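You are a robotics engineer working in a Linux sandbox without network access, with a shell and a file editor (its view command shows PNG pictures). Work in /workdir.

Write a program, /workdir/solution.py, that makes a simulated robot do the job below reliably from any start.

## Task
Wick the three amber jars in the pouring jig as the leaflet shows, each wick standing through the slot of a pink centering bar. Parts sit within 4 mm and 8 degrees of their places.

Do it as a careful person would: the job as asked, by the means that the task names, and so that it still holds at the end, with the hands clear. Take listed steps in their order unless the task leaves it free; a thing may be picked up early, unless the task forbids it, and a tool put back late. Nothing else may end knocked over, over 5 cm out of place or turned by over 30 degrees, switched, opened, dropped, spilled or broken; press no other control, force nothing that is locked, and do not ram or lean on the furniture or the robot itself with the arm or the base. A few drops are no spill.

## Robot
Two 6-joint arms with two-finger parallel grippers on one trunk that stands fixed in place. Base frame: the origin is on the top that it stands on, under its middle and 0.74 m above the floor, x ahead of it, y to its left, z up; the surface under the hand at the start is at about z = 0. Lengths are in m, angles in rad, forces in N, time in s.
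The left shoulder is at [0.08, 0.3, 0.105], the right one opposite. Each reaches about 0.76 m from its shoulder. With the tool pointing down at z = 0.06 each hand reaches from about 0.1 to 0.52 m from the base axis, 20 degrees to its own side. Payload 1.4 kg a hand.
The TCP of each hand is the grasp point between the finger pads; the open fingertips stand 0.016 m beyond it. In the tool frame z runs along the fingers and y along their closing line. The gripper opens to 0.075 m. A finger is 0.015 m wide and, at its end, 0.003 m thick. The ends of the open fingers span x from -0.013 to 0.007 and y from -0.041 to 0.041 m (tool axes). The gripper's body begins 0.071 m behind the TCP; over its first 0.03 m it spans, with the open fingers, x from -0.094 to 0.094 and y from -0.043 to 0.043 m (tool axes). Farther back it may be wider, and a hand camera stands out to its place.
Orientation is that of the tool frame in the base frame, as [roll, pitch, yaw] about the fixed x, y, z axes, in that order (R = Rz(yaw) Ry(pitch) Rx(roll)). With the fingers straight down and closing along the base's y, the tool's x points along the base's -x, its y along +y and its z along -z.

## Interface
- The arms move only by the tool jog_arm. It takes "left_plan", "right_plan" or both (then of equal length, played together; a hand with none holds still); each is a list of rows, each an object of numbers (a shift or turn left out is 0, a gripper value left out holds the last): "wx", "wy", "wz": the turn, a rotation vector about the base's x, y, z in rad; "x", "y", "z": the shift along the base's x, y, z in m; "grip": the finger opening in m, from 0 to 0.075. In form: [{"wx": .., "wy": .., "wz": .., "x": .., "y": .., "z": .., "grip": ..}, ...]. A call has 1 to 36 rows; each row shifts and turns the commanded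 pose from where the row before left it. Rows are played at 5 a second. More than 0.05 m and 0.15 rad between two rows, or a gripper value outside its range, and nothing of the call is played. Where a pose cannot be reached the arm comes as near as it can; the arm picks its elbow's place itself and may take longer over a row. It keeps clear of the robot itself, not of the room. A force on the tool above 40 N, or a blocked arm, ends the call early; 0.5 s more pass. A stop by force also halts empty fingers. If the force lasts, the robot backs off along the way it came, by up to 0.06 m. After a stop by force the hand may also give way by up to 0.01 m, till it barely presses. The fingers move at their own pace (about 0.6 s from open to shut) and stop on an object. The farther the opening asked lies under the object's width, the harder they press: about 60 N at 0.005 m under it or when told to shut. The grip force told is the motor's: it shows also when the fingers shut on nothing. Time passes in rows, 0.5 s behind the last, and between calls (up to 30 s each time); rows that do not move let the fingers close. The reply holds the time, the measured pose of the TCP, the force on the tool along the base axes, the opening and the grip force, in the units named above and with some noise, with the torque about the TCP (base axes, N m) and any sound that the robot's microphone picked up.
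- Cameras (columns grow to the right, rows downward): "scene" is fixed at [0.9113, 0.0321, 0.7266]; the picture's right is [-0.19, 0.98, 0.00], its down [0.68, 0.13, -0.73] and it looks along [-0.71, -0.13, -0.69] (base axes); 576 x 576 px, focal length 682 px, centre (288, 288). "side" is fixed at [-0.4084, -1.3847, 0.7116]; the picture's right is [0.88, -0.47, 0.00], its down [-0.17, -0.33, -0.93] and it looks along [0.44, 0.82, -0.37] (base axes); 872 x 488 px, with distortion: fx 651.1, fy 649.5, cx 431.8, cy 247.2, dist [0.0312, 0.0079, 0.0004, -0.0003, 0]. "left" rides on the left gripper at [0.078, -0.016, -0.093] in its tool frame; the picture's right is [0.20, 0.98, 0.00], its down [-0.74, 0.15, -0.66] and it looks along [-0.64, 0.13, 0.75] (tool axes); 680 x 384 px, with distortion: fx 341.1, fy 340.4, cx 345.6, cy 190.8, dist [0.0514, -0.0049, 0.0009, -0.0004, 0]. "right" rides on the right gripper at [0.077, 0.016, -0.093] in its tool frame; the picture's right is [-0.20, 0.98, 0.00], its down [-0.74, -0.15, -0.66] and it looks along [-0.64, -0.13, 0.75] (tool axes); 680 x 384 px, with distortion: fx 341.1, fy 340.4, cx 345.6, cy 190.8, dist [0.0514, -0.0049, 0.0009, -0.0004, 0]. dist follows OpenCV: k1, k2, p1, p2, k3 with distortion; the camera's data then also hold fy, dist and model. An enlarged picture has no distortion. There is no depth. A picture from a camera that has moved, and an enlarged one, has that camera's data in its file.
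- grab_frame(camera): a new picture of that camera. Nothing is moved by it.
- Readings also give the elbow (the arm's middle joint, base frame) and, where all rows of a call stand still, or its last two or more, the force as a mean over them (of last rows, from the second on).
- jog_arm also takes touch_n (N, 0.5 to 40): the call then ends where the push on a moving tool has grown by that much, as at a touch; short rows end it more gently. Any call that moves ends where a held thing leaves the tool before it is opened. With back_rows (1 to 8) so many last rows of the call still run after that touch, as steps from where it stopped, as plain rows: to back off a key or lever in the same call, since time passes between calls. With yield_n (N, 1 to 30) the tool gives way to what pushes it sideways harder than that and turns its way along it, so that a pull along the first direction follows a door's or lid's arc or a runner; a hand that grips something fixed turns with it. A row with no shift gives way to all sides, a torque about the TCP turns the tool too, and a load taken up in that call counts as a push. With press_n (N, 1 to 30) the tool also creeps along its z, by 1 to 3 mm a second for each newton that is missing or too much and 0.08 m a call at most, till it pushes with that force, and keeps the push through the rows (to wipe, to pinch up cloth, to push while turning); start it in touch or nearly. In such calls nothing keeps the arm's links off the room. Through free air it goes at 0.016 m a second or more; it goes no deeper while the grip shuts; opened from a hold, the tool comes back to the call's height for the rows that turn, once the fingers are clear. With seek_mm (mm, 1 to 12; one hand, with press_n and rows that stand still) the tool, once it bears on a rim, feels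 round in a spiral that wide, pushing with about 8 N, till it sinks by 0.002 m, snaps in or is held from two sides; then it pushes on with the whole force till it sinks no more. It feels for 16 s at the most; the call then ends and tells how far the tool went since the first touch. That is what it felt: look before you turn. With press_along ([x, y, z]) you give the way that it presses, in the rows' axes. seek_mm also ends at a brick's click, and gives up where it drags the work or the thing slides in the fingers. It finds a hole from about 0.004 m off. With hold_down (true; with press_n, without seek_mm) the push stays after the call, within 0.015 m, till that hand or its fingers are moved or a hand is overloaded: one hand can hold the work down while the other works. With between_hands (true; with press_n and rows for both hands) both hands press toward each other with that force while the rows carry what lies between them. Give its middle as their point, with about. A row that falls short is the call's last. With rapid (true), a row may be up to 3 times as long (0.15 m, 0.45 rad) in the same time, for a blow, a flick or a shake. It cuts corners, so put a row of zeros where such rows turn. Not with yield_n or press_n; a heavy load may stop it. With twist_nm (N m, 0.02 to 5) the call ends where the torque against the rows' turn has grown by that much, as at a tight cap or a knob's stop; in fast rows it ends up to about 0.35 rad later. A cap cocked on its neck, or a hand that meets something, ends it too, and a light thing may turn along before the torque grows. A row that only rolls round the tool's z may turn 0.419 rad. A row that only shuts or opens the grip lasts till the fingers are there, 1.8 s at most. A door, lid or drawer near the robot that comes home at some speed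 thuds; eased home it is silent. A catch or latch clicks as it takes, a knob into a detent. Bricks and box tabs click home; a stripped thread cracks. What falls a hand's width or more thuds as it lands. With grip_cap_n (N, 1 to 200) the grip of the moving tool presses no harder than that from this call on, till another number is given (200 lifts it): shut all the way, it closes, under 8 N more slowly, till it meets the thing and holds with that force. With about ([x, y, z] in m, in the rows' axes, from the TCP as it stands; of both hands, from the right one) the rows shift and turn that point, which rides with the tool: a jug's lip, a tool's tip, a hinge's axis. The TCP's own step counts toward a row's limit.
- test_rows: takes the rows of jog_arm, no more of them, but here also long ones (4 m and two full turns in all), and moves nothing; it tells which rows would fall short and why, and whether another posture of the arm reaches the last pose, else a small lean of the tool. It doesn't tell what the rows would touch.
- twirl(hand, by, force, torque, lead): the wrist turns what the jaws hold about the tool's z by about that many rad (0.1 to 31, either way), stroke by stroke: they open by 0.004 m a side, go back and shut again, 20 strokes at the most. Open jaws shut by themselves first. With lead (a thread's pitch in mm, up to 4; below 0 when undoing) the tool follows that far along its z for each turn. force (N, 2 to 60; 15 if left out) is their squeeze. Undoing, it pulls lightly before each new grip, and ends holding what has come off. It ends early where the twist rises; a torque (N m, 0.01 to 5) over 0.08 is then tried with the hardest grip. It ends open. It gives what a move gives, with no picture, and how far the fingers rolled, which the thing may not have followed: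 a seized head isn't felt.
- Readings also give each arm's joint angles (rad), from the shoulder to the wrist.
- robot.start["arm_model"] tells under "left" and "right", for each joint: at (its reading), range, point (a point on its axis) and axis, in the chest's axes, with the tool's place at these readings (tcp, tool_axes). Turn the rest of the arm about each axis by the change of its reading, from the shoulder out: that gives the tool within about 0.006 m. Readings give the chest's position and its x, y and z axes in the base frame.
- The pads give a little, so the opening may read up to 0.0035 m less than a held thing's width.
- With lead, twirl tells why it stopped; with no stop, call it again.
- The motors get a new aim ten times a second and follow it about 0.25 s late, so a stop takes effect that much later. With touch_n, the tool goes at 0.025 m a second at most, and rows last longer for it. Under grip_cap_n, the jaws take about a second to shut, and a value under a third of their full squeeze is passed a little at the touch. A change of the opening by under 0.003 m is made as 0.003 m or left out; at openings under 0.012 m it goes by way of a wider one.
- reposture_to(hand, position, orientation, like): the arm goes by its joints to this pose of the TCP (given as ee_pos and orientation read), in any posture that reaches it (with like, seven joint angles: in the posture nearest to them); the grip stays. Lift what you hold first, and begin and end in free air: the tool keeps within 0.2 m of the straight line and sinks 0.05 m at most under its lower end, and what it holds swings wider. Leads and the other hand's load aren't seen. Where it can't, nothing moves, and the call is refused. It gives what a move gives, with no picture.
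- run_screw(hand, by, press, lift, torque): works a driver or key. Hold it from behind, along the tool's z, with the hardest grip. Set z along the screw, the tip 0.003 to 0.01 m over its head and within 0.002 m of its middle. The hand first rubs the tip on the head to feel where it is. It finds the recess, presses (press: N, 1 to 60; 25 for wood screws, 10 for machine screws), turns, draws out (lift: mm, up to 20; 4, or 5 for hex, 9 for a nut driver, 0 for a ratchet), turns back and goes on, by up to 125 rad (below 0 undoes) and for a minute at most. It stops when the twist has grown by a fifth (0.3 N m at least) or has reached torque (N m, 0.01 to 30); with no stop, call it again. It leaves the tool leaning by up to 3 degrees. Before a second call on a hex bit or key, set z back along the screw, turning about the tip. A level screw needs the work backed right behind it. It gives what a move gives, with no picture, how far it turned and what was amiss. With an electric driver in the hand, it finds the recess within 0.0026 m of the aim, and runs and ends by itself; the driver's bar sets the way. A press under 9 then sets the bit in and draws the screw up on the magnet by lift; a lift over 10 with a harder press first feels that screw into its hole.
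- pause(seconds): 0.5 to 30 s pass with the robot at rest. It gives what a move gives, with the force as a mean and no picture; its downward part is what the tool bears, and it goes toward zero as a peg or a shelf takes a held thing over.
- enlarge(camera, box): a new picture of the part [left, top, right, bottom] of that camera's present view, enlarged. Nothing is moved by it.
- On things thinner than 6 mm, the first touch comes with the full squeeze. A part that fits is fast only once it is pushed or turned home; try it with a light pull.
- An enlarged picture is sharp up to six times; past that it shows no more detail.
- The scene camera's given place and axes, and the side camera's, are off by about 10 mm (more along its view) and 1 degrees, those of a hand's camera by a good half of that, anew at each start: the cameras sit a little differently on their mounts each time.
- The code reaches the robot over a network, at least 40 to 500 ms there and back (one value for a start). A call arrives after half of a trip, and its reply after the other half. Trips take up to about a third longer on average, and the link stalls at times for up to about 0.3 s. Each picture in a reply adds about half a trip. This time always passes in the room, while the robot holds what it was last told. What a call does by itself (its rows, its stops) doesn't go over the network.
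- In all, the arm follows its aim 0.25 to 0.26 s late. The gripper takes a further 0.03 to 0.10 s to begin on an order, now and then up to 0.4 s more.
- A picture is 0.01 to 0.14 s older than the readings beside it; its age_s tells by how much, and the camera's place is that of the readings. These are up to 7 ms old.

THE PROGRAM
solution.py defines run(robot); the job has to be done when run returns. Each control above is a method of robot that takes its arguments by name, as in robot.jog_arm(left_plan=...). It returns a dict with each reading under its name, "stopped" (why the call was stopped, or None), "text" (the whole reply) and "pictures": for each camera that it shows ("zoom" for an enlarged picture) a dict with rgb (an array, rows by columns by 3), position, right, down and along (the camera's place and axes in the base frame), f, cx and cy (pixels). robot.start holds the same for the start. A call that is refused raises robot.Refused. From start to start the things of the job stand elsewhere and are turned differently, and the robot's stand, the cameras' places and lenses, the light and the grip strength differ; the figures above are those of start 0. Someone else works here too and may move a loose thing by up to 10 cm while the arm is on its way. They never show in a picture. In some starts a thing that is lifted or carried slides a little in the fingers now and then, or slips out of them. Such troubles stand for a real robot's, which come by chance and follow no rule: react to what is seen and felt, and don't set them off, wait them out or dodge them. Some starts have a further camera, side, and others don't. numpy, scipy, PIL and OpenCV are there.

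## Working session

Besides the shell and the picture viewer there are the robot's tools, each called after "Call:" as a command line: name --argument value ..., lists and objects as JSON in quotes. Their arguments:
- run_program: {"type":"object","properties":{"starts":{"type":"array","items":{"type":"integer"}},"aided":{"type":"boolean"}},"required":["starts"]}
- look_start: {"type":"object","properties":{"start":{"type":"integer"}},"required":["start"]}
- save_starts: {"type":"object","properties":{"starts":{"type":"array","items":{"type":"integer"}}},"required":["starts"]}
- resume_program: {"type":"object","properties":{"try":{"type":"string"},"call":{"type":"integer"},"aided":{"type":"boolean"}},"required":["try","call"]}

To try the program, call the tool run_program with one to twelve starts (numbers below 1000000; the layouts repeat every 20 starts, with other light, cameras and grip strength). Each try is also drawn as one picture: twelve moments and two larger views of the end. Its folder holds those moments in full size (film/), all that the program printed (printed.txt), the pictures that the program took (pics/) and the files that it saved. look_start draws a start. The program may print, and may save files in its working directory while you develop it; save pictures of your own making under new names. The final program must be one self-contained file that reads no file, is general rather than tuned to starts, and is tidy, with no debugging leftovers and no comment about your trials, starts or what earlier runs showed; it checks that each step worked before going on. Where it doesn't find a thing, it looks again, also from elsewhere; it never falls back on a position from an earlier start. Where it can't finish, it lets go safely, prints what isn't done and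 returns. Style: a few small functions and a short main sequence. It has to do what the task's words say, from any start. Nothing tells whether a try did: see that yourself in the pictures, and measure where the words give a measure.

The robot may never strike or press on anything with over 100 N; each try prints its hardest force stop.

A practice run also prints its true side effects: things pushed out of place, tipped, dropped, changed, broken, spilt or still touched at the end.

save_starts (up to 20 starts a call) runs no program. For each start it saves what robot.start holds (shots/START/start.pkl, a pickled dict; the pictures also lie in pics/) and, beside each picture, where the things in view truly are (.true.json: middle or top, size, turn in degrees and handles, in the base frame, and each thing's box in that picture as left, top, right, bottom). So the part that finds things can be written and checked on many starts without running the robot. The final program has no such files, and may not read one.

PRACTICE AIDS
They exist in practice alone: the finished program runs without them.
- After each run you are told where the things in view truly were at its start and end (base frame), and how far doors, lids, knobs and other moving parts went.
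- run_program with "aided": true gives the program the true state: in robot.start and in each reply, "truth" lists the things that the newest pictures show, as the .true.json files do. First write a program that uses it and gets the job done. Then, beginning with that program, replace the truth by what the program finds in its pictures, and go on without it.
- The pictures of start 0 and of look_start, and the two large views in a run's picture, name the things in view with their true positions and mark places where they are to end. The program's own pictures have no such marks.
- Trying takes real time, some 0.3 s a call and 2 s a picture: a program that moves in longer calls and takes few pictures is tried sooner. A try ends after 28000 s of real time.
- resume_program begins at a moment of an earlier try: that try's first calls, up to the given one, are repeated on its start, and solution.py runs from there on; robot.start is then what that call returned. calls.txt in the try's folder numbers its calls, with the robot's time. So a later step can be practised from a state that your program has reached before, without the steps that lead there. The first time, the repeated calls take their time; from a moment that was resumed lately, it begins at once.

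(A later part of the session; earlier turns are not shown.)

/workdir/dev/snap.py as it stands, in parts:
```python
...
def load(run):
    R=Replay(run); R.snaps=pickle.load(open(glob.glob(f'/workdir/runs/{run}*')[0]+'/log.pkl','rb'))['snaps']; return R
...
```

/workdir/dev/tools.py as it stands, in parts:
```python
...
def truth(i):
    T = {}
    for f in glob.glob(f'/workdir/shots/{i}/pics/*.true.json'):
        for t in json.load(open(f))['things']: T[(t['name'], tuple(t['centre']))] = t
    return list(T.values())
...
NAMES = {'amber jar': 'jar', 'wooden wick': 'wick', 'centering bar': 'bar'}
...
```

```bash
cd /workdir && cat src/j_handling.py src/k_main.py
```

```text
# ---------------------------------------------------------------- handling

def sight(cell, arm, thing, mm, least=BELIEF):
    """Measures a resting thing anew."""
    thing.loosen(mm)
    if cell.look(arm, [thing])[0] < least:
        cell.forget(thing)
        raise Trouble(f'a {thing.kind.name} is not where it was')


def approach(cell, move):
    """Brings the open fingers over the part, and looks whether all still lies where it did."""
    arm, thing = move.arm, move.thing
    for other in set(cell.arms) - {arm}:
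        cell.park(other)
    arm.grip(move.grasp.gap)
    arm.travel(backed(thing.T @ move.take), 0.13)
    views = [cell.refresh(arm), cell.view()]
    gone = [other for other in cell.things if not cell.doubts(other) and absent(other, views, cell.solids())]
    for other in gone:
        cell.forget(other)
    if gone:
        raise Trouble(f'a {gone[0].kind.name} has been moved')
    sight(cell, arm, thing, 4, BELIEF if cell.doubts(thing) else 0.42)
    arm.settle(backed(thing.T @ move.take, BACK - 0.008), 1.5 * MM)
    sight(cell, arm, thing, 2)


def let_go(arm, gap):
    """Opens the fingers and draws them back."""
    if arm.load:
        arm.load.loosen(2)
        arm.load = None
    arm.grip(min(OPEN, gap))
    arm.step(backed(arm.hand.T, 0.012))
    arm.step(arm.reachable(backed(arm.hand.T, BACK - 0.012)), 0.012)


def pick(cell, move):
    arm, thing, grasp = move.arm, move.thing, move.grasp
    if arm.advance(thing.T @ move.take, 0.008) < 0.004:
        arm.grip(0)
    if not arm.holds(grasp):
        let_go(arm, grasp.gap)
        cell.forget(thing)
        raise Trouble(f'the fingers did not get a {thing.kind.name}')
    arm.load, thing.grasp = thing, grasp
    thing.grip(arm.hand, inv(grasp.T), 3)


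def line_up(cell, move):
    """Holds the part just over its goal, a bar over the wick's tip; returns that pose."""
    arm, thing = move.arm, move.thing
    below = cell.at(move.goal) if move.entry else []
    over = shifted(move.goal, (move.entry + HOVER) * Z)
    arm.travel(shifted(over, 0.003 * Z) @ inv(thing.local))
    cell.refresh(arm)
    for mm in (3, 1.5, 1, 1):
        thing.grip(arm.hand, thing.local, mm)
        for other in below:
            other.loosen(1)
        if cell.look(arm, [thing] + below)[0] < BELIEF:
            raise Trouble(f'the {thing.kind.name} does not sit in the fingers as it was gripped')
        for wick in set(below) & set(cell.all(WICKS)):
            over[:2, 3] = apply(wick.T, 0.046 * Z)[:2]
        if mm < 3 and norm((over - thing.T)[:2, 3]) < 1.2 * MM:
            break
        arm.settle(over @ inv(thing.local))
    return over


def put(cell, move):
    arm, thing = move.arm, move.thing
    for _ in range(3):
        over = line_up(cell, move)
        if thing.kind is BARS and move.entry:
            arm.advance(shifted(over, -0.02 * Z) @ inv(thing.local))
        if arm.advance(move.goal @ inv(thing.local)) < 0.004:
            break
        arm.step(shifted(arm.hand.T, (over - thing.T)[2, 3] * Z))
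    else:
        raise Trouble(f'the {thing.kind.name} does not go down')
    let_go(arm, move.grasp.width + 0.011)
    if not move.entry:
        thing.local = thing.kind.resting(move.goal[:3, :3] @ move.grasp.down[:3, :3].T, thing.T[:3, 3], cell.ground)
    thing.level = True
    sight(cell, arm, thing, 1.5 if move.entry else 7)
    cell.park(arm)


def unload(cell):
    """Sets down on the board whatever a hand still holds."""
    for arm in cell.arms:
        if arm.load:
            thing = arm.load
            goal = setting_down(cell, arm, thing, thing.grasp)[1] @ inv(thing.local)
            arm.travel(shifted(goal, 0.02 * Z))
            arm.advance(goal)
            let_go(arm, thing.grasp.gap)
            cell.forget(thing)


# ---------------------------------------------------------------- the job

def misfit(thing, place):
    """How far a thing is from a place, as a share of what is allowed."""
    off = inv(place) @ thing.T
    turn = 0 if thing.kind is JARS else np.arcsin(min(1, abs(off[1, 0])))
    return max(norm(off[:3, 3]) / 0.004, max(np.arccos(min(1, off[2, 2])), turn) / (8 * DEG))


def pending(cell, kind):
    """The things of a kind that are not in a place, and the places that lack one."""
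    things, places = cell.all(kind), cell.places(kind)
    return ([thing for thing in things if all(misfit(thing, place) > 0.75 for place in places)],
            [place for place in places if all(misfit(thing, place) > 0.75 for thing in things)])


def take_stock(cell, near):
    """Looks for the things that are not accounted for: near where they were given up, then all over the table."""
    views = [cell.refresh(arm) for arm in cell.arms] if near else []
    for arm in cell.arms if cell.surveys else []:
        views += cell.park(arm)
    if near:
        views.append(cell.view())
        spots = SPOTS[norm(SPOTS[:, None, :2] - np.array(cell.doubted)[-3:, :2], axis=2).min(1) < 0.13]
        for kind in KINDS:
            find_in_places(cell, kind, views)
            find(cell, kind, views, spots)
    if len(cell.things) < 9:
        views += cell.survey()
        for kind in KINDS:
            find_in_places(cell, kind, views)
            find(cell, kind, views, SPOTS)


def inspect(cell):
    """Measures everything once more, with the hands clear."""
    for arm in cell.arms:
        cell.park(arm)
    for place in cell.places(JARS):
        things = cell.at(place)
        for thing in things:
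            thing.loosen(1)
        for thing, score in zip(things, cell.look(cell.arms[0], things)):
            if score < 0.15:
                cell.forget(thing)
                raise Trouble(f'a {thing.kind.name} does not show in its place')


def next_kind(cell):
    return next((kind for kind in KINDS if pending(cell, kind)[1]), None)


def work(cell):
    """Jars, then wicks, then bars; after any trouble it looks again and goes on from what it sees."""
    failures = 0
    for _ in range(30):
        try:
            unload(cell)
            if len(cell.things) < 9 and (failures or not cell.surveys):
                take_stock(cell, near=bool(cell.doubted) and failures < 3)
            kind = next_kind(cell)
            if kind:
                move = plan(cell, kind, *pending(cell, kind))
                approach(cell, move)
                pick(cell, move)
                put(cell, move)
            if not next_kind(cell):
                inspect(cell)
            if not next_kind(cell):
                return
            failures = 0
        except Trouble as trouble:
            print('Trouble:', trouble)
            failures += 1
            if failures > 5:
                return


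def run(robot):
    cell = Cell(robot)
    try:
        cell.start()
        work(cell)
        unload(cell)
        for arm in cell.arms:
            cell.park(arm)
    except (Trouble, robot.Refused) as trouble:
        print('Stopped:', trouble)
    for kind in KINDS:
        left = len(pending(cell, kind)[1]) if cell.jig else 3
        print(f'Not done: {left} of the 3 {kind.name}s not in place.' if left else f'All {kind.name}s are in place.')
```

```bash
cd /workdir && cat dev/logger.py dev/recorder.py dev/exp6.py dev/sum.py dev/trace.py dev/snap.py dev/tools.py dev/t16.py dev/t12.py; ls runs; du -sh runs; df -h /workdir | tail -1
```

```text
# ---- dev only: log to dbg.txt
_DBG = []
def dbg(*a):
    _DBG.append(' '.join(str(x) for x in a))
    if globals().get('ECHO'): print(_DBG[-1], flush=True)
    else: open('dbg.txt', 'a').write(_DBG[-1] + '\n')
_NAMES = {'amber jar': 'jar', 'wooden wick': 'wick', 'centering bar': 'bar'}
def _n(cell): return '#%d' % (cell.robot.i if getattr(type(cell.robot), 'replay', 0) else len(cell.robot.log))
def _truth(cell):
    tr = cell.robot.truth or []
    for t in tr:
        if t['name'] == 'pouring jig': cell._jig = t['centre']
    return tr
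def _err(cell, thing):
    tr = _truth(cell)
    if not hasattr(cell, '_jig'): return ''
    j = cell._jig
    T = np.array([[0, 1, 0, j[0]], [-1, 0, 0, j[1]], [0, 0, 1, 0.012], [0, 0, 0, 1.]]) @ inv(cell.jig.T) @ thing.T
    ts = [t for t in tr if _NAMES.get(t['name']) == thing.kind.name]
    if not ts: return 'unseen'
    t = min(ts, key=lambda t: norm(T[:3, 3] - t['centre'])); d = (T[:3, 3] - t['centre']) * 1000
    if norm(d) > 25: return 'FAR(%.0f %.0f %.0f)' % tuple(T[:3, 3] * 1000)
    yaw = np.degrees(np.arctan2(T[1, 0], T[0, 0])); tilt = np.degrees(np.arccos(np.clip(T[2, 2], -1, 1)))
    return 'err(%.1f %.1f %.1f' % tuple(d) + ('' if thing.kind is JARS else ' y%.0f' % ((yaw - t['yaw'] + 90) % 180 - 90)) + ' t%.0f/%d z%.0f)' % (tilt, t['tilt'], t['centre'][2] * 1000)
def _tw(T): return '[%.1f %.1f %.1f|%.1f %.1f %.1f]' % tuple(to_twist(T) / ([MM] * 3 + [DEG] * 3))
def _wrap(owner, name):
    def deco(f):
        old = owner[name] if isinstance(owner, dict) else getattr(owner, name)
        new = lambda *a, **k: f(old, *a, **k)
        if isinstance(owner, dict): owner[name] = new
        else: setattr(owner, name, new)
    return deco
@_wrap(Cell, 'look')
def _(old, cell, arm, things, *a, **k):
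    h0, l0, n0 = arm.hand.T, [t.local for t in things], _n(cell)
    r = old(cell, arm, things, *a, **k)
    dbg(n0, '  look hand', _tw(inv(h0) @ arm.hand.T), *['| %s %.2f %s %s' % (t.kind.name, s, _err(cell, t), 'held' + _tw(t.local @ t.grasp.T) if t.parent else 'd' + _tw(inv(l) @ t.local)) for t, s, l in zip(things, r, l0)])
    return r
@_wrap(Cell, 'fix')
def _(old, cell, view):
    h0 = view.parent.T; r = old(cell, view); _truth(cell)
    dbg(_n(cell), '  fix', r, _tw(inv(h0) @ view.parent.T)); return r
@_wrap(Arm, 'advance')
def _(old, arm, T, *a, **k):
    n0 = _n(arm.cell)
    r = old(arm, T, *a, **k); dbg(n0, _n(arm.cell), '  advance short %.1f' % (r / MM), _tw(inv(T) @ arm.hand.T)); return r
@_wrap(Arm, 'settle')
def _(old, arm, T, *a, **k):
    n0 = _n(arm.cell)
    r = old(arm, T, *a, **k); dbg(n0, _n(arm.cell), '  settle', _tw(inv(T) @ arm.hand.T)); return r
@_wrap(Arm, 'grip')
def _(old, arm, gap, *a, **k):
    h0 = arm.hand.T
    r = old(arm, gap, *a, **k); dbg(_n(arm.cell), '  grip %.1f -> %.1f' % (gap / MM, arm.gap / MM), _tw(inv(h0) @ arm.hand.T)); return r
@_wrap(Arm, 'jog')
def _(old, arm, *a, **k):
    r = old(arm, *a, **k)
    if r: dbg(_n(arm.cell), '  STOPPED', r)
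    return r
@_wrap(globals(), 'plan')
def _(old, cell, kind, *a):
    m = old(cell, kind, *a)
    dbg(_n(cell), 'PLAN', m.arm.side, kind.name, (m.thing.T[:3, 3] * 1000).round(), '->', (m.goal[:3, 3] * 1000).round(), 'relay' * (not m.entry), 'g%d cost %.1f' % ((kind.grasps + kind.turners).index(m.grasp), m.cost)); return m
@_wrap(globals(), 'find')
def _(old, cell, kind, views, spots):
    known = cell.all(kind); r = old(cell, kind, views, spots)
    if len(known) < 3: dbg(_n(cell), 'FIND', kind.name, len(known), '->', len(cell.all(kind)), *[_err(cell, t) for t in cell.all(kind) if t not in known])
    return r
_tinit = Trouble.__init__
def _trouble(self, *a):
    _tinit(self, *a); dbg('TROUBLE', *a)
Trouble.__init__ = _trouble
_SNAPS = []
def _snap(cell, what, arm, things=()):
    gi = lambda t: None if t.grasp is None else (t.kind.grasps + t.kind.turners).index(t.grasp)
    _SNAPS.append(dict(n=int(_n(cell)[1:]), what=what, arm=cell.arms.index(arm), focus=[cell.things.index(t) for t in things],
        arms=[dict(q=a.q, gap=a.gap, errors=a.chain.errors, cov=a.chain.cov, mount=a.mount, reading=a.reading) for a in cell.arms],
        things=[dict(kind=KINDS.index(t.kind), local=t.local, prior=t.prior, cov=t.cov, level=t.level, grasp=gi(t),
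                     held=[i for i, a in enumerate(cell.arms) if a.load is t]) for t in cell.things],
        jig=cell.jig.T, scene=(cell.scene.prior, cell.scene.cov), truejig=getattr(cell, '_jig', None)))
@_wrap(Cell, 'look')
def _(old, cell, arm, things, *a, **k):
    _snap(cell, 'look', arm, things); return old(cell, arm, things, *a, **k)
@_wrap(Cell, 'refresh')
def _(old, cell, arm):
    _snap(cell, 'refresh', arm); return old(cell, arm)
@_wrap(Cell, 'view')
def _(old, cell, *a, **k):
    v = old(cell, *a, **k)
    if v: v.n = int(_n(cell)[1:]) - 1
    return v
_SHAPES = {id(v): k for k, v in globals().items() if isinstance(v, Shape)} | {id(v): k for k, v in FINGERS.items()}
@_wrap(globals(), 'find_in_places')
def _(old, cell, kind, views):
    if kind is JARS:
        _snap(cell, 'find', cell.arms[0]); _SNAPS[-1].update(doubted=list(cell.doubted), views=[(v.n, v.T, [(_SHAPES[id(b.shape)], b.T) for b in v.blockers]) for v in views])
    known = cell.all(kind); old(cell, kind, views)
    if len(cell.all(kind)) > len(known): dbg(_n(cell), 'FOUND IN PLACE', kind.name, *[_err(cell, t) for t in cell.all(kind) if t not in known])

# ---- dev only
import pickle, time, traceback
np.set_printoptions(precision=1, suppress=True, linewidth=200)
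class Recorder:
    def __init__(self, robot):
        self._r, self.start, self.Refused, self.log, self.truth = robot, robot.start, robot.Refused, [], robot.start.get('truth')
    def __getattr__(self, name):
        def call(**kw):
            try: r = getattr(self._r, name)(**kw)
            except self.Refused as e:
                self.log.append((name, kw, str(e))); raise
            k = {a: b for a, b in r.items() if a != 'pictures'}
            k['pictures'] = {c: {a: b for a, b in p.items() if a != 'rgb'} for c, p in (r.get('pictures') or {}).items()}
            self.log.append((name, kw, k))
            if r.get('truth'): self.truth = r['truth']
            return r
        return call
_run = run
def run(robot):
    if type(robot).__name__ == 'Replay': return _run(robot)
    rec = Recorder(robot)
    try: _run(rec)
    except Exception: traceback.print_exc()
    finally:
        pickle.dump(dict(start=robot.start, log=rec.log, snaps=globals().get('_SNAPS')), open('log.pkl', 'wb'))
        print('cpu %.0f s, calls %d, pictures %d' % (time.process_time(), len(rec.log), sum(1 for e in rec.log if e[0] in ('grab_frame', 'enlarge'))))

def work(cell):
    take_stock(cell, False)
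    for kind in KINDS:
        things, places = pending(cell, kind)
        table = direct_moves(cell, kind, things, places[1:2])
        move = min((row[0] for row in table), key=lambda m: m.cost)
        approach(cell, move); pick(cell, move)
        if kind is not BARS: put(cell, move)
    arm, thing = move.arm, move.thing
    over = line_up(cell, move)
    arm.advance(shifted(over, -0.02 * Z) @ inv(thing.local))
    axis = move.goal[:3, 0]
    def state(tag):
        cell.view(None, apply(thing.T, thing.shape.cloud))
        t = min((t for t in cell.robot.truth if t['name'] == 'centering bar'), key=lambda t: norm(thing.T[:3, 3] - t['centre']))
        j = [t for t in cell.robot.truth if t['name'] == 'pouring jig'][0]
        return '%s y%.0f z%.0f t%d hand %s F%.0f jig%s' % (tag, (t['centre'][1] - j['centre'][1]) * 1000, t['centre'][2] * 1000, t['tilt'], ((thing.T - move.goal)[:3, 3] * 1000).round(1), arm.force[2], j['centre'][:2])
    for off in (0, 1, -1, 1.5, -1.5, 0, 2.2, -2.2, 1, -1, 0):
        arm.settle(shifted(move.goal, 0.014 * Z) @ inv(thing.local), 2 * MM)
        thing.grip(arm.hand, thing.local, 3); cell.look(arm, [thing])
        goal = shifted(move.goal, off * MM * axis); o = []
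        for along, up, tilt in ((2, 11, -7), (2, 5.2, -7), (-1.3, 5.2, -7), (-1.3, 0, 0)):
            o.append(round(1000 * arm.advance(goal @ pose((along * MM, 0, up * MM), rot(tilt * DEG * Y)) @ inv(thing.local), 0.004), 1))
        a = state('%.1f:' % off)
        rest = [(t['name'][-4:], [round((c - p) * 1000) for c, p in zip(t['centre'], [t for t in cell.robot.truth if t['name'] == 'pouring jig'][0]['centre'])], t['tilt']) for t in cell.robot.truth if t['name'] in ('amber jar', 'wooden wick') and norm(thing.T[:2, 3] - t['centre'][:2]) < 0.05]
        dbg('EXP', a, [float(x) for x in o], arm.force, rest)
    let_go(arm, 0.035)
"""Summary of runs: python3 sum.py 011"""
import sys,glob,re,os
for d in sorted(glob.glob('/workdir/runs/%s*'%sys.argv[1])):
    L=open(d+'/dbg.txt').read().split('\n') if os.path.exists(d+'/dbg.txt') else []
    o=[];n=''
    for l in L:
        if l.startswith('#'): n=l.split()[0]
        if 'PLAN' in l: w=l.split(); o.append(w[2][0].upper()+w[3][0]+('*' if 'relay' in l else ''))
        elif 'TROUBLE' in l: o.append('[%s %s]'%(n,l[8:]))
        elif 'STOPPED' in l and 'left the tool' not in l: o.append('{%s}'%l[:90])
        elif 'FIND' in l and ('FAR' in l or '-> 3' not in l): o.append('<%s>'%l[:110])
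        elif 'advance' in l and float(l.split('short')[1].split()[0])>2.5: o.append('(%s short %s)'%(n,l.split('short')[1].split()[0]))
    print(os.path.basename(d),' '.join(o))
"""trace.py RUN [from to]: prints each change of the true poses of the parts."""
from tools import *
R=Replay(sys.argv[1]); a,b=(int(sys.argv[2]),int(sys.argv[3])) if len(sys.argv)>2 else (0,9999)
known=[]
for n,e in enumerate(R.log):
    if not isinstance(e[2],dict) or not e[2].get('pictures'): continue
    for t in e[2].get('truth') or []:
        if t['name'] not in NAMES: continue
        v=np.r_[np.array(t['centre'])*1000,t['yaw']*(t['name']!='amber jar')/2,t['tilt']/2]
        near=[k for k in known if k[0]==t['name'] and np.abs(k[1]-v).max()<1.6]
        if not near:
            known=[k for k in known if not(k[0]==t['name'] and np.abs(k[1]-v)[:2].max()<15)]+[(t['name'],v)]
            if a<=n<=b: print('#%d'%n,NAMES[t['name']],v[:3].astype(int),'yaw',t['yaw'],'tilt',t['tilt'])
"""Rebuilds the program's state at a look of an earlier run, with today's code."""
from tools import *
exec(load_src('k')); ECHO=True
exec(open('/workdir/dev/logger.py').read().split('_SNAPS = []')[0])
class Missing(Exception): pass
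class Still:
    replay=True
    def __init__(s,R,n):
        s.start,s.R,s.i,s.truth=R.start,R,n,None; s.group=[]
        while n<len(R.log) and R.log[n][0] in('grab_frame','enlarge'):
            key=(R.log[n][0],R.log[n][1]['camera'])
            if key in [g[0] for g in s.group]: break
            s.group.append((key,n)); n+=1
        seen={}
        for _,k in s.group:
            for t in R.log[k][2].get('truth') or []: seen[t['name'],tuple(t['centre'])]=t
        s.truth=list(seen.values())
    def get(s,name,camera):
        for key,k in s.group:
            if key==(name,camera):
                r=dict(s.R.log[k][2]); r['pictures']={c:dict(p,rgb=cv2.imread(s.R.files[k])[:,:,::-1]) for c,p in r['pictures'].items()}; return r
        raise Missing
    def grab_frame(s,camera): return s.get('grab_frame',camera)
    def enlarge(s,camera,box): return s.get('enlarge',camera)
VIEWS=[]
@_wrap(Cell,'view')
def _(old,cell,*a,**k):
    try: v=old(cell,*a,**k)
    except Missing: return None
    if v: VIEWS.append(v)
    return v
def load(run):
    R=Replay(run); R.snaps=pickle.load(open(glob.glob(f'/workdir/runs/{run}*')[0]+'/log.pkl','rb'))['snaps']; return R
def rebuild(R,s):
    c=Cell(Still(R,s['n'])); VIEWS.clear()
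    c.jig=Body(s['jig'],JIG); c.board,c.leaflet=Body(c.jig.T,BOARD),[Body(c.jig.T,LEAFLET)]; c.fixed+=[c.jig,c.board]; c.scene.expect(*s['scene'])
    if s['truejig'] is not None: c._jig=s['truejig']
    for a,d in zip(c.arms,s['arms']):
        a.q,a.gap,a.mount,a.reading=d['q'],d['gap'],d['mount'],d['reading']; a.chain.errors,a.chain.cov=d['errors'],d['cov']; a.renew()
    for d in s['things']:
        k=KINDS[d['kind']]; t=Thing(k,d['local'],d['level']); t.expect(d['prior'],d['cov']); t.local=d['local']
        t.grasp=None if d['grasp'] is None else (k.grasps+k.turners)[d['grasp']]
        for i in d['held']: c.arms[i].load=t; t.parent=c.arms[i].hand
        c.things.append(t)
    return c,c.arms[s['arm']],[c.things[i] for i in s['focus']]
def show(c,things,k=1):
    out=[]
    for v in VIEWS:
        im=np.ascontiguousarray((np.clip(v.rgb,0,1)**0.8*255).astype(np.uint8)[:,:,::-1])
        for ct in contours([(v,t) for t in things+[c.jig,c.board]],c.solids()):
            ct.scan(0.002); tr=ct.match(0.3)[1]
            for p,o,w in zip(ct.pixels,ct.outline,tr):
                q=np.round(p*16).astype(int); cv2.circle(im,(int(q[0]),int(q[1])),20,((0,255,0) if o else (255,255,0)) if w>0.2 else (255,0,0),-1,cv2.LINE_AA,4)
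        out.append(im)
    return out
if __name__=='__main__':
    R=load(sys.argv[1]); ims=[]
    for n in map(int,sys.argv[2:]):
        s=[s for s in R.snaps if s['n']==n][0]; c,arm,things=rebuild(R,s)
        if s['what']=='look': c.look(arm,things)
        else: c.refresh(arm)
        ims+=show(c,things)
    tile(ims,min(3,len(ims)),size=(600,400))
import glob, pickle, json, sys, os
def load_src(upto='z'):
    code = ''.join(open(f).read() for f in sorted(glob.glob('/workdir/src/*.py')) if os.path.basename(f)[0] <= upto)
    open('/tmp/_lib.py', 'w').write(code)
    return compile(code, '/tmp/_lib.py', 'exec')
import numpy as np, cv2
np.set_printoptions(precision=2, suppress=True, linewidth=200)
def unpack(p):
    p = dict(p)
    if 'png' in p: p['rgb'] = cv2.imdecode(p['png'], 1)[:, :, ::-1]
    return p
def cam_pose(p):
    from scipy.spatial.transform import Rotation
    T = np.eye(4); T[:3, :3] = Rotation.from_matrix(np.column_stack([p['right'], p['down'], p['along']])).as_matrix(); T[:3, 3] = p['position']
    return T
def truth(i):
    T = {}
    for f in glob.glob(f'/workdir/shots/{i}/pics/*.true.json'):
        for t in json.load(open(f))['things']: T[(t['name'], tuple(t['centre']))] = t
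    return list(T.values())
def draw(view, conts, k=1, crop=None):
    im = np.ascontiguousarray((np.clip(view.rgb, 0, 1) ** 0.8 * 255).astype(np.uint8)[:, :, ::-1])
    im = cv2.resize(im, None, fx=k, fy=k, interpolation=cv2.INTER_CUBIC)
    for c in conts:
        for p, o in zip(c.pixels, c.outline):
            q = np.round(((p + 0.5) * k - 0.5) * 16).astype(int)
            cv2.circle(im, (int(q[0]), int(q[1])), 10, (0, 255, 0) if o else (255, 255, 0), -1, cv2.LINE_AA, 4)
    return im
def tile(ims, n, path='/workdir/view/a.png', size=None):
    if size: 
        out = []
        for i in ims:
            s = min(size[0] / i.shape[1], size[1] / i.shape[0]); j = cv2.resize(i, None, fx=s, fy=s, interpolation=cv2.INTER_AREA)
            o = np.zeros((size[1], size[0], 3), np.uint8); o[:j.shape[0], :j.shape[1]] = j[:size[1], :size[0]]; out.append(o)
        ims = out
    ims = list(ims)
    while len(ims) % n: ims.append(np.zeros_like(ims[0]))
    cv2.imwrite(path, np.vstack([np.hstack(ims[i:i + n]) for i in range(0, len(ims), n)]))
class Replay:
    replay = True
    class Refused(Exception): pass
    class End(BaseException): pass
    def __init__(s, folder, strict=False):
        folder = glob.glob(f'/workdir/runs/{folder}*')[0] if not folder.startswith('/') else folder
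        L = pickle.load(open(folder + '/log.pkl', 'rb')); s.start, s.log, s.i, s.truth = L['start'], L['log'], 0, L['start'].get('truth')
        fs = [f for f in sorted(glob.glob(folder + '/pics/*.png'), key=lambda f: int(os.path.basename(f).split('_')[0])) if not os.path.basename(f).startswith('000_')]
        s.files, k = {}, 0
        for i, e in enumerate(s.log):
            if isinstance(e[2], dict) and e[2]['pictures']: s.files[i] = fs[k]; k += 1
    def __getattr__(s, name):
        def call(**kw):
            while s.i < len(s.log) and s.log[s.i][0] != name and 'jog_arm' in (name, s.log[s.i][0]):
                if name == 'jog_arm': return s.last
                s.last = s.log[s.i][2]; s.i += 1
            if s.i >= len(s.log): raise Replay.End()
            n, k, r = s.log[s.i]
            assert n == name, (s.i, n, name)
            if isinstance(r, str): s.i += 1; raise Replay.Refused(r)
            r = dict(r)
            if r['pictures']: r['pictures'] = {c: dict(p, rgb=cv2.imread(s.files[s.i])[:, :, ::-1]) for c, p in r['pictures'].items()}
            else: s.last = r
            if r.get('truth'): s.truth = r['truth']
            s.i += 1
            return r
        return call
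NAMES = {'amber jar': 'jar', 'wooden wick': 'wick', 'centering bar': 'bar'}
def to_true(cell, truth):
    """transform from the cell's frame to the true base frame"""
    j = [t for t in truth if t['name'] == 'pouring jig'][0]['centre']
    T = np.array([[0, 1, 0, j[0]], [-1, 0, 0, j[1]], [0, 0, 1, 0.012], [0, 0, 0, 1.]])
    return T @ np.linalg.inv(cell.jig.T)
def compare(W, kind, T, truth):
    T = W @ T; ts = [t for t in truth if NAMES.get(t['name']) == kind]
    t = min(ts, key=lambda t: np.linalg.norm(T[:3, 3] - t['centre'])); d = (T[:3, 3] - t['centre']) * 1000
    if np.linalg.norm(d) > 25: return 'FALSE %s' % T[:3, 3]
    yaw = np.degrees(np.arctan2(T[1, 0], T[0, 0])); tilt = np.degrees(np.arccos(np.clip(T[2, 2], -1, 1)))
    return '(%.0f %.0f %.0f' % tuple(d) + ('' if kind == 'jar' else ' y%.0f' % ((yaw - t['yaw'] + 90) % 180 - 90)) + ' t%.0f/%d)' % (tilt, t['tilt'])
def crop(view, thing, others, contours, size=300, extra=()):
    pts = thing.shape.cloud @ thing.T[:3, :3].T + thing.T[:3, 3]; px = view.project(pts)[0]
    mid = (px.min(0) + px.max(0)) / 2; k = size / (np.ptp(px, axis=0).max() * 1.4 + 10)
    M = np.array([[k, 0, size / 2 - k * mid[0]], [0, k, size / 2 - k * mid[1]]])
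    im = cv2.warpAffine((np.clip(view.rgb, 0, 1) ** 0.8 * 255).astype(np.uint8)[:, :, ::-1], M, (size, size), flags=cv2.INTER_CUBIC)
    for c in contours([(view, t) for t in (thing, *extra)], others):
        c.scan(0.002); tr = c.match(0.3)[1]
        for p, o, w in zip(c.pixels, c.outline, tr):
            q = np.round((k * (p - mid) + size / 2) * 16).astype(int)
            cv2.circle(im, (int(q[0]), int(q[1])), 14, ((0, 255, 0) if o else (255, 255, 0)) if w > 0.2 else (255, 0, 0), -1, cv2.LINE_AA, 4)
    return im
"""Plans through whole layouts from the truth, without pictures."""
from tools import *
exec(load_src('k'))
import time
def things_of(c,tr):
    out=[]
    for t in tr:
        k={'jar':JARS,'wick':WICKS,'bar':BARS}.get(NAMES.get(t['name']))
        if not k: continue
        p=np.array(t['centre']); R=rot(Z*t['yaw']*DEG)
        if t['tilt']>80: R=R@rot(X*np.pi/2)
        elif t['tilt']>3:
            ar=np.array(ring(.05,0)); h=c.ground(p+ar); d=unit((h.max()-h)@ar); R=rot(np.cross(Z,d)*t['tilt']*DEG)@R
        out.append(Thing(k,pose(p,R),t['tilt']<3 or t['tilt']>80))
    return out
def make(n):
    class R: start=pickle.load(open(f'../shots/{n}/start.pkl','rb'))
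    c=Cell(R); tr=truth(n); j=[t for t in tr if t['name']=='pouring jig'][0]['centre']
    c.jig=Body(pose([j[0],j[1],.012],rot([0,0,-np.pi/2])),JIG); c.board,c.leaflet=Body(c.jig.T,BOARD),[Body(c.jig.T,LEAFLET)]; c.fixed+=[c.jig,c.board]
    for a in c.arms:
        a.q=a.chain.solve(c.station(a))[0][0]; a.renew()
    c.things=things_of(c,tr); return c
if __name__=='__main__':
  for n in map(int,sys.argv[1:]):
    c=make(n); o=[]; t0=time.time()
    for kind in KINDS:
        for _ in range(5):
            places = [place for place in c.places(kind) if all(misfit(thing, place) > 0.8 for thing in c.all(kind))]
            things = [thing for thing in c.all(kind) if all(misfit(thing, place) > 0.8 for place in c.places(kind))]
            if not things: break
            try: m=plan(c,kind,things,places)
            except Trouble as e: o.append(str(e)); break
            gs=kind.grasps+kind.turners
            o.append('%s%s%s g%d %.1f'%(m.arm.side[0].upper(),kind.name[0],'' if m.entry else '*RELAY',gs.index(m.grasp),m.cost))
            m.thing.local=m.goal if m.entry else kind.resting(m.goal[:3,:3]@m.grasp.down[:3,:3].T,m.goal[:3,3],c.ground)
    print(n,'%.0fs'%(time.time()-t0),' | '.join(o),flush=True)
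from tools import *
exec(load_src('h'))
import time
V='-v' in sys.argv
_fl=fit_loosely; LOG=[]
def fit_loosely(thing, views, others):
    T0=thing.T; s=_fl(thing, views, others); LOG.append((s,thing,T0)); return s
for n in [a for a in sys.argv[1:] if a!='-v']:
    R=Replay(n if '_' in n else '008_start'+n); c=Cell(R); c.start(); views=c.survey()
    tr=truth(int(n.split('start')[-1])%20); W=to_true(c,tr); LOG.clear(); o=''
    for k in KINDS:
        t0=time.time(); find(c,k,views); o+='\n   %.0fs %s '%(time.time()-t0,k.name)+' '.join(compare(W,k.name,t.T,tr)+'%.2f'%[s for s,x,_ in LOG if x is t][0] for t in c.all(k))
    print(n,o)
    if V:
        for s,t,T0 in LOG: print('      ',t.kind.name,compare(W,t.kind.name,T0,tr),'-> %.2f'%s,compare(W,t.kind.name,t.T,tr),t.level)
002_start5
002_start7
003_start2
004_start2
004_start9
005_start16
007_start0
007_start25
007_start7
008_start14
008_start19
008_start20
008_start23
008_start29
008_start35
008_start7
008_start8
009_start2
009_start6
010_start2
010_start6
010_start9
011_start0
011_start12
011_start2
011_start6
011_start7
011_start8
012_start8
013_start8
014_start12
014_start9
015_start12
015_start9
1.4G	runs
/dev/vda        252G  3.1G   79G   4% /
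```

View /workdir/start0/pics/000_scene.png

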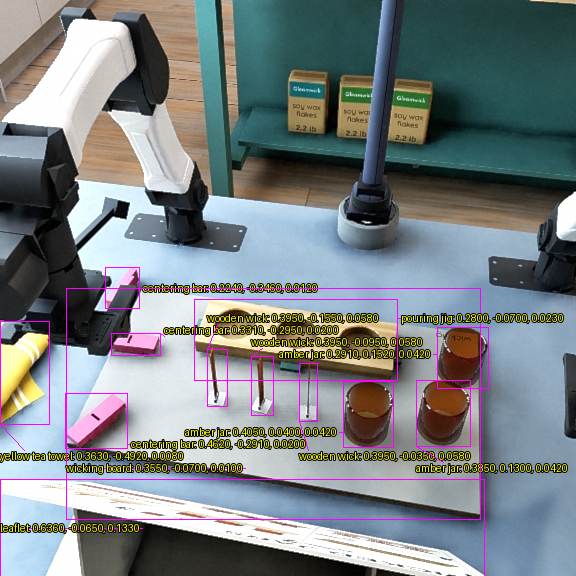

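```bash
cd /workdir && cat dev/exp5.py dev/t21.py | head -70; python3 - <<'E'
import pickle,collections,re
t=pickle.load(open('runs/012_start8/t.pkl','rb'))
print(type(t),len(t)); 
c=collections.Counter(re.sub(r'[-\d.]+','N',(e[-1] if isinstance(e[-1],str) else str(e[-1])))[:330] for e in t)
for k,v in c.most_common(12): print(v,k)
E
```

```text
import pickle
def run(robot):
    cell = Cell(robot); out = []; rng = np.random.default_rng(int(robot.start['right_ee_pos'][2] * 1e4))
    for arm in cell.arms:
        arm.follow(arm.chain.solve(pose((0.3, 0.3 * arm.sign, 0.13), tool_down(0)), arm.chain.frames)[0])
        n = 0
        while n < 350:
            b, r = rng.uniform(-1.2, 1.2), rng.uniform(0.06, 0.19)
            R = rot(b * Z) @ rot([rng.uniform(-.45, .45), rng.uniform(-.2, .7), 0]) @ tool_down(rng.uniform(-2, 2))
            T = pose((0.06 + r * np.cos(b), 0.3 * arm.sign + r * np.sin(b), rng.choice([0.02, 0.03, 0.06, 0.1])), R)
            far = shifted(T, rot(b * Z) @ X * 0.13)
            q, m = arm.chain.solve([far, T], arm.chain.frames)
            if m[1] < 0.05: continue
            far = arm.chain.frames(q[1:] + [0, 0.5, -0.6, 0.1, 0, 0])[0][0]
            rows = [dict(zip(('x', 'y', 'z', 'wx', 'wy', 'wz'), np.r_[(e - a)[:3, 3], rotvec(e[:3, :3] @ a[:3, :3].T)].tolist())) for a, e in ((arm.reading, far), (far, T))]
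            rep = robot.test_rows(**{arm.side + '_plan': rows}); n += 1
            out.append((arm.side, T, q[1], rep['text']))
    pickle.dump((robot.start, out), open('t.pkl', 'wb'))
from tools import *
from scipy.optimize import minimize
D=pickle.load(open('/tmp/D.pkl','rb')); ok=np.array([d[0] for d in D])
exec(load_src('k'))
start,out=pickle.load(open('/workdir/runs/013_start8/t.pkl','rb'))
keep=[o for o in out if 'in reach' in o[3] or 'another posture of the arm reaches' in o[3] or 'row 1' not in o[3]]
class Rb: pass
r=Rb(); r.start=start; c=Cell(r); arms={a.side:a for a in c.arms}
Ts=[];Us=[];Cs=[]
for side,T,q,_ in keep:
    a=arms[side]; _,(pts,),(ax,)=a.chain.frames(q[None]); F=pose(pts[0]*(X+Y),rot(q[0]*Z)); Ts.append(inv(F)@T); Us.append(apply(inv(F),pts[1:3])); Cs.append(apply(inv(F)@T,a.mount[:3,3]))
Ts,Us,Cs=map(np.array,(Ts,Us,Cs))
def seg(P,A,B):
    d=B-A; t=np.clip(np.sum((P-A)*d,-1)/np.sum(d*d,-1),0,1); return norm(P-A-t[...,None]*d,axis=-1)
def feats(x):
    hand=[(0,0,0),(0,0,-.04),(0,.04,-.06),(0,-.04,-.06),(-.05,0,-.08),(-.075,0,-.085),(-.05,0,-.13),(-.09,0,-.17),(-.044,0,-.24)]
    P=np.concatenate([np.einsum('nij,kj->nki',Ts[:,:3,:3],np.array(hand,float))+Ts[:,None,:3,3],Cs[:,None]],1)
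    return np.concatenate([seg(P,Us[:,None,0],Us[:,None,1]),seg(P,np.array([0,0,0.]),np.array([0,0,.07]))],1)
F=feats(None); print(np.round(np.percentile(F[ok],1,axis=0)*1000))
th=np.percentile(F[ok],1,axis=0)
m=(F-th).min(1); print('false ok',np.sum(~ok&(m>0)),'false no',np.sum(ok&(m<=0)))
for k in range(F.shape[1]): print(k,np.sum(~ok&(F[:,k]<th[k])),end=' | ')
print(); print(np.sort(m[~ok])[-25:]*1000)
for sub in ([9],[2,3,9],[2,3,5,9],[2,3,5,7,9],[2,3,5,6,7,9],[2,3,4,5,9,19],[12,13,15,19],[2,3,5,9,12,13]):
    m=(F-th)[:,sub].min(1); print(sub,[(np.sum(~ok&(m>e)),np.sum(ok&(m<=e))) for e in (0,.004,.008)])
V=[]
for side,T,q,_ in keep:
    a=arms[side]; a.q=q; H=Body(T)
    V.append([[clearance([p],[o],0.1) if apply(p.T,p.shape.cloud)[:,2].min()>0.1 else min(o.shape.distance(apply(inv(o.T)@p.T,p.shape.cloud)).min(),p.shape.distance(apply(inv(p.T)@o.T,o.shape.cloud)).min()) for p in a.parts(H,0.075)] for o in (a.links()[0],a.shoulder)])
V=np.array(V).reshape(len(V),-1); print(np.round(np.percentile(V[ok],2,axis=0)*1000))
for sub in ([0,1,2,3],[4,5,6,7],range(8)):
    m=V[:,list(sub)].min(1); print(sub,[(e,np.sum(~ok&(m>e/1000)),np.sum(ok&(m<=e/1000))) for e in (0,5,10,15,20,25,30)])
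bad=np.argsort(-np.where(ok,-1,V.min(1)))[:8]
for i in bad: print(keep[i][2],V[i].min()*1000,keep[i][3][28:110])
<class 'tuple'> 2Traceback (most recent call last):
  File "<stdin>", line 4, in <module>
    self.update(iterable, **kwds)
    ~~~~~~~~~~~^^^^^^^^^^^^^^^^^^
    _count_elements(self, iterable)
    ~~~~~~~~~~~~~~~^^^^^^^^^^^^^^^^
  File "<stdin>", line 4, in <genexpr>
KeyError: -1
```

```bash
cd /workdir/dev && export OMP_NUM_THREADS=1 && python3 - <<'E'
from tools import *
for n in range(20):
    tr=truth(n); j=[t for t in tr if t['name']=='pouring jig'][0]['centre']
    print(n,'jig',j[:2],' | '.join('%s %d,%d y%d t%d'%(NAMES[t['name']][0],t['centre'][0]*1000,t['centre'][1]*1000,t['yaw'],t['tilt']) for t in sorted(tr,key=lambda t:t['name']) if t['name'] in NAMES and t['name']!='wooden wick'), '||', ' '.join('%s %d,%d'%(t['name'].split()[-1],t['centre'][0]*1000,t['centre'][1]*1000) for t in tr if t['name'] not in NAMES and t['name'] not in('pouring jig','wicking board','leaflet')))
E
```

```text
0 jig [0.28, -0.07] j 291,152 y-158 t0 | j 385,130 y-90 t0 | j 405,40 y-90 t0 | b 224,-346 y-9 t90 | b 331,-295 y-88 t0 | b 462,-291 y-27 t0 || towel 363,-492 t-shirt 131,628
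1 jig [0.28, -0.07] j 313,177 y3 t0 | j 449,36 y-156 t0 | j 471,-124 y-139 t0 | b 190,-126 y-145 t8 | b 193,-331 y-43 t90 | b 440,-224 y-2 t0 || towel 363,-492 t-shirt 131,628
2 jig [0.28, -0.02] j 285,180 y-90 t0 | j 391,121 y41 t0 | j 476,134 y-1 t0 | b 252,-304 y0 t0 | b 242,-223 y106 t0 | b 478,-242 y62 t0 || towel 363,-442
3 jig [0.23, -0.02] j 135,8 y134 t0 | j 332,92 y72 t0 | j 428,-56 y-100 t0 | b 266,-240 y-179 t0 | b 147,-169 y83 t0 | b 409,-230 y-99 t0 || towel 313,-442
4 jig [0.28, 0.03] j 338,248 y26 t0 | j 452,184 y-140 t0 | j 483,101 y-95 t0 | b 314,-213 y-158 t0 | b 201,-173 y-65 t22 | b 472,-227 y68 t22 || towel 363,-392
5 jig [0.28, 0.03] j 285,230 y-90 t0 | j 455,192 y55 t0 | j 352,315 y85 t0 | b 306,-190 y-176 t0 | b 191,-209 y50 t8 | b 412,-138 y93 t0 || towel 363,-392
6 jig [0.23, -0.07] j 299,211 y106 t0 | j 412,70 y21 t0 | j 426,-52 y-9 t0 | b 275,-282 y-119 t0 | b 176,-335 y-60 t19 | b 409,-330 y66 t21 || towel 313,-492
7 jig [0.28, 0.03] j 309,304 y78 t17 | j 474,-56 y-143 t0 | j 472,176 y-180 t0 | b 338,-234 y60 t19 | b 191,-33 y-94 t90 | b 476,-200 y105 t0 || towel 363,-392
8 jig [0.23, -0.12] j 295,144 y82 t28 | j 384,23 y-34 t0 | j 417,-215 y-26 t0 | b 290,-367 y-50 t0 | b 137,-312 y85 t90 | b 373,-359 y52 t0 || towel 313,-542 t-shirt 81,578
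9 jig [0.23, -0.02] j 266,229 y-90 t0 | j 327,112 y-120 t0 | j 327,-180 y103 t0 | b 230,-220 y-87 t0 | b 169,-225 y105 t0 | b 386,-56 y-95 t0 || towel 313,-442
10 jig [0.28, 0.03] j 307,211 y89 t0 | j 385,230 y-90 t0 | j 475,197 y164 t0 | b 324,-249 y166 t0 | b 200,-179 y-162 t18 | b 409,-209 y115 t0 || towel 363,-392
11 jig [0.28, 0.03] j 303,250 y-48 t0 | j 385,230 y-90 t0 | j 456,128 y23 t0 | b 239,-247 y14 t0 | b 189,-159 y-79 t0 | b 453,-160 y146 t0 || towel 363,-392
12 jig [0.28, 0.03] j 316,278 y72 t0 | j 370,185 y-177 t0 | j 472,141 y-144 t0 | b 255,-237 y-179 t0 | b 340,-237 y-60 t18 | b 435,-200 y39 t0 || towel 363,-392
13 jig [0.28, 0.03] j 283,272 y-66 t0 | j 385,230 y-90 t0 | j 462,194 y-14 t0 | b 267,-229 y84 t22 | b 329,-192 y90 t0 | b 460,-15 y-9 t0 || towel 363,-392
14 jig [0.28, -0.07] j 293,206 y11 t16 | j 378,216 y42 t0 | j 410,96 y28 t0 | b 334,-283 y-174 t0 | b 218,-334 y52 t19 | b 454,-47 y105 t0 || towel 363,-492 t-shirt 131,628
15 jig [0.28, -0.07] j 319,211 y107 t14 | j 385,130 y-90 t0 | j 405,-222 y-90 t0 | b 182,-187 y124 t0 | b 224,-283 y-39 t0 | b 464,-122 y-121 t0 || towel 363,-492 t-shirt 131,628
16 jig [0.28, 0.03] j 323,215 y95 t0 | j 351,316 y-93 t0 | j 446,154 y150 t0 | b 313,-249 y-17 t0 | b 194,-216 y-83 t0 | b 456,-155 y77 t0 || towel 363,-392
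17 jig [0.28, 0.03] j 326,328 y-133 t0 | j 424,200 y-13 t0 | j 476,20 y62 t0 | b 196,-218 y167 t17 | b 190,-155 y164 t8 | b 372,-217 y42 t0 || towel 363,-392
18 jig [0.28, -0.07] j 285,130 y-90 t0 | j 450,99 y167 t0 | j 366,52 y178 t0 | b 340,-271 y119 t0 | b 185,-159 y-63 t0 | b 448,-62 y79 t0 || towel 363,-492
19 jig [0.23, 0.08] j 254,346 y85 t23 | j 371,207 y165 t0 | j 370,-132 y-170 t0 | b 167,-191 y-11 t0 | b 281,-150 y-77 t0 | b 424,28 y168 t0 || towel 313,-342
```

```bash
cd /workdir/dev && export OMP_NUM_THREADS=1 && python3 - <<'E'
import pickle,collections,re
s,t=pickle.load(open('../runs/013_start8/t.pkl','rb'))
c=collections.Counter(re.sub(r'[-\d.]*\d','N',e[-1])[:400] for e in t)
for k,v in c.most_common(9): print(v,k)
E
ls /tmp/D.pkl && python3 t21.py | tail -13
```

```text
397 every row is in reach
73 left hand would fall short: row N (row N: the arm would meet the robot's body; short by N m and N rad; no clear posture reaches the last pose from here)
63 left hand would fall short: row N (row N: the arm would meet the robot's body; short by N m and N rad; no clear posture reaches the last pose from here; it does with the tool turned by [N, N, N] rad about the base axes)
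60 right hand would fall short: row N (row N: the arm would meet the robot's body; short by N m and N rad; no clear posture reaches the last pose from here)
58 right hand would fall short: row N (row N: the arm would meet the robot's body; short by N m and N rad; no clear posture reaches the last pose from here; it does with the tool turned by [N, N, N] rad about the base axes)
16 right hand would fall short: row N (row N: joint N at its end (N is at the shoulder); short by N m and N rad; another posture of the arm reaches the last pose)
14 left hand would fall short: row N (row N: joint N at its end (N is at the shoulder); short by N m and N rad; another posture of the arm reaches the last pose)
6 right hand would fall short: row N, N (row N: joint N at its end (N is at the shoulder); short by N m and N rad; no clear posture reaches the last pose from here)
5 left hand would fall short: row N, N (row N: the arm would meet the robot's body; short by N m and N rad; no clear posture reaches the last pose from here)
/tmp/D.pkl
[2, 3, 5, 9, 12, 13] [(np.int64(30), np.int64(24)), (np.int64(22), np.int64(39)), (np.int64(18), np.int64(62))]
[ 6.  3. 17. -7. 18. 17. 30. 16.]
[0, 1, 2, 3] [(0, np.int64(30), np.int64(29)), (5, np.int64(22), np.int64(55)), (10, np.int64(18), np.int64(99)), (15, np.int64(8), np.int64(142)), (20, np.int64(6), np.int64(178)), (25, np.int64(3), np.int64(210)), (30, np.int64(2), np.int64(246))]
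[4, 5, 6, 7] [(0, np.int64(126), np.int64(0)), (5, np.int64(94), np.int64(1)), (10, np.int64(69), np.int64(5)), (15, np.int64(44), np.int64(19)), (20, np.int64(25), np.int64(48)), (25, np.int64(16), np.int64(76)), (30, np.int64(11), np.int64(115))]
range(0, 8) [(0, np.int64(29), np.int64(29)), (5, np.int64(21), np.int64(55)), (10, np.int64(18), np.int64(99)), (15, np.int64(8), np.int64(143)), (20, np.int64(6), np.int64(179)), (25, np.int64(3), np.int64(211)), (30, np.int64(2), np.int64(248))]
[ 1.22 -0.03  2.32  1.2   1.46 -1.17] 39.00443666612623 row 2 (row 2: the arm would meet the robot's body; short by 0.006 m and 0.0 rad; n
[-1.26 -0.02  2.38  1.2   1.55  1.45] 32.76114908066413 row 2 (row 2: the arm would meet the robot's body; short by 0.004 m and 0.0 rad; n
[ 1.3  -0.04  2.25  1.31  1.6  -0.8 ] 25.182343384084536  row 2 (row 2: the arm would meet the robot's body; short by 0.008 m and 0.0 rad; 
[ 1.31  0.03  2.36  1.19  1.69 -0.95] 23.974086666901023  row 2 (row 2: the arm would meet the robot's body; short by 0.006 m and 0.0 rad; 
[-1.21  0.09  2.21  1.35  1.57  0.45] 23.039220052997653 row 2 (row 2: the arm would meet the robot's body; short by 0.021 m and 0.0 rad; n
[-1.15  0.4   2.19  1.27  1.47  0.29] 20.00572791805094  row 2 (row 2: the arm would meet the robot's body; short by 0.006 m and 0.0 rad; 
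[0.88 0.2  2.22 1.43 1.72 0.59] 17.651319245446654 row 2 (row 2: the arm would meet the robot's body; short by 0.006 m and 0.0 rad; n
[-0.79  0.14  2.24  1.39  1.56  0.39] 15.027623297459138  row 2 (row 2: the arm would meet the robot's body; short by 0.006 m and 0.0 rad; 
```

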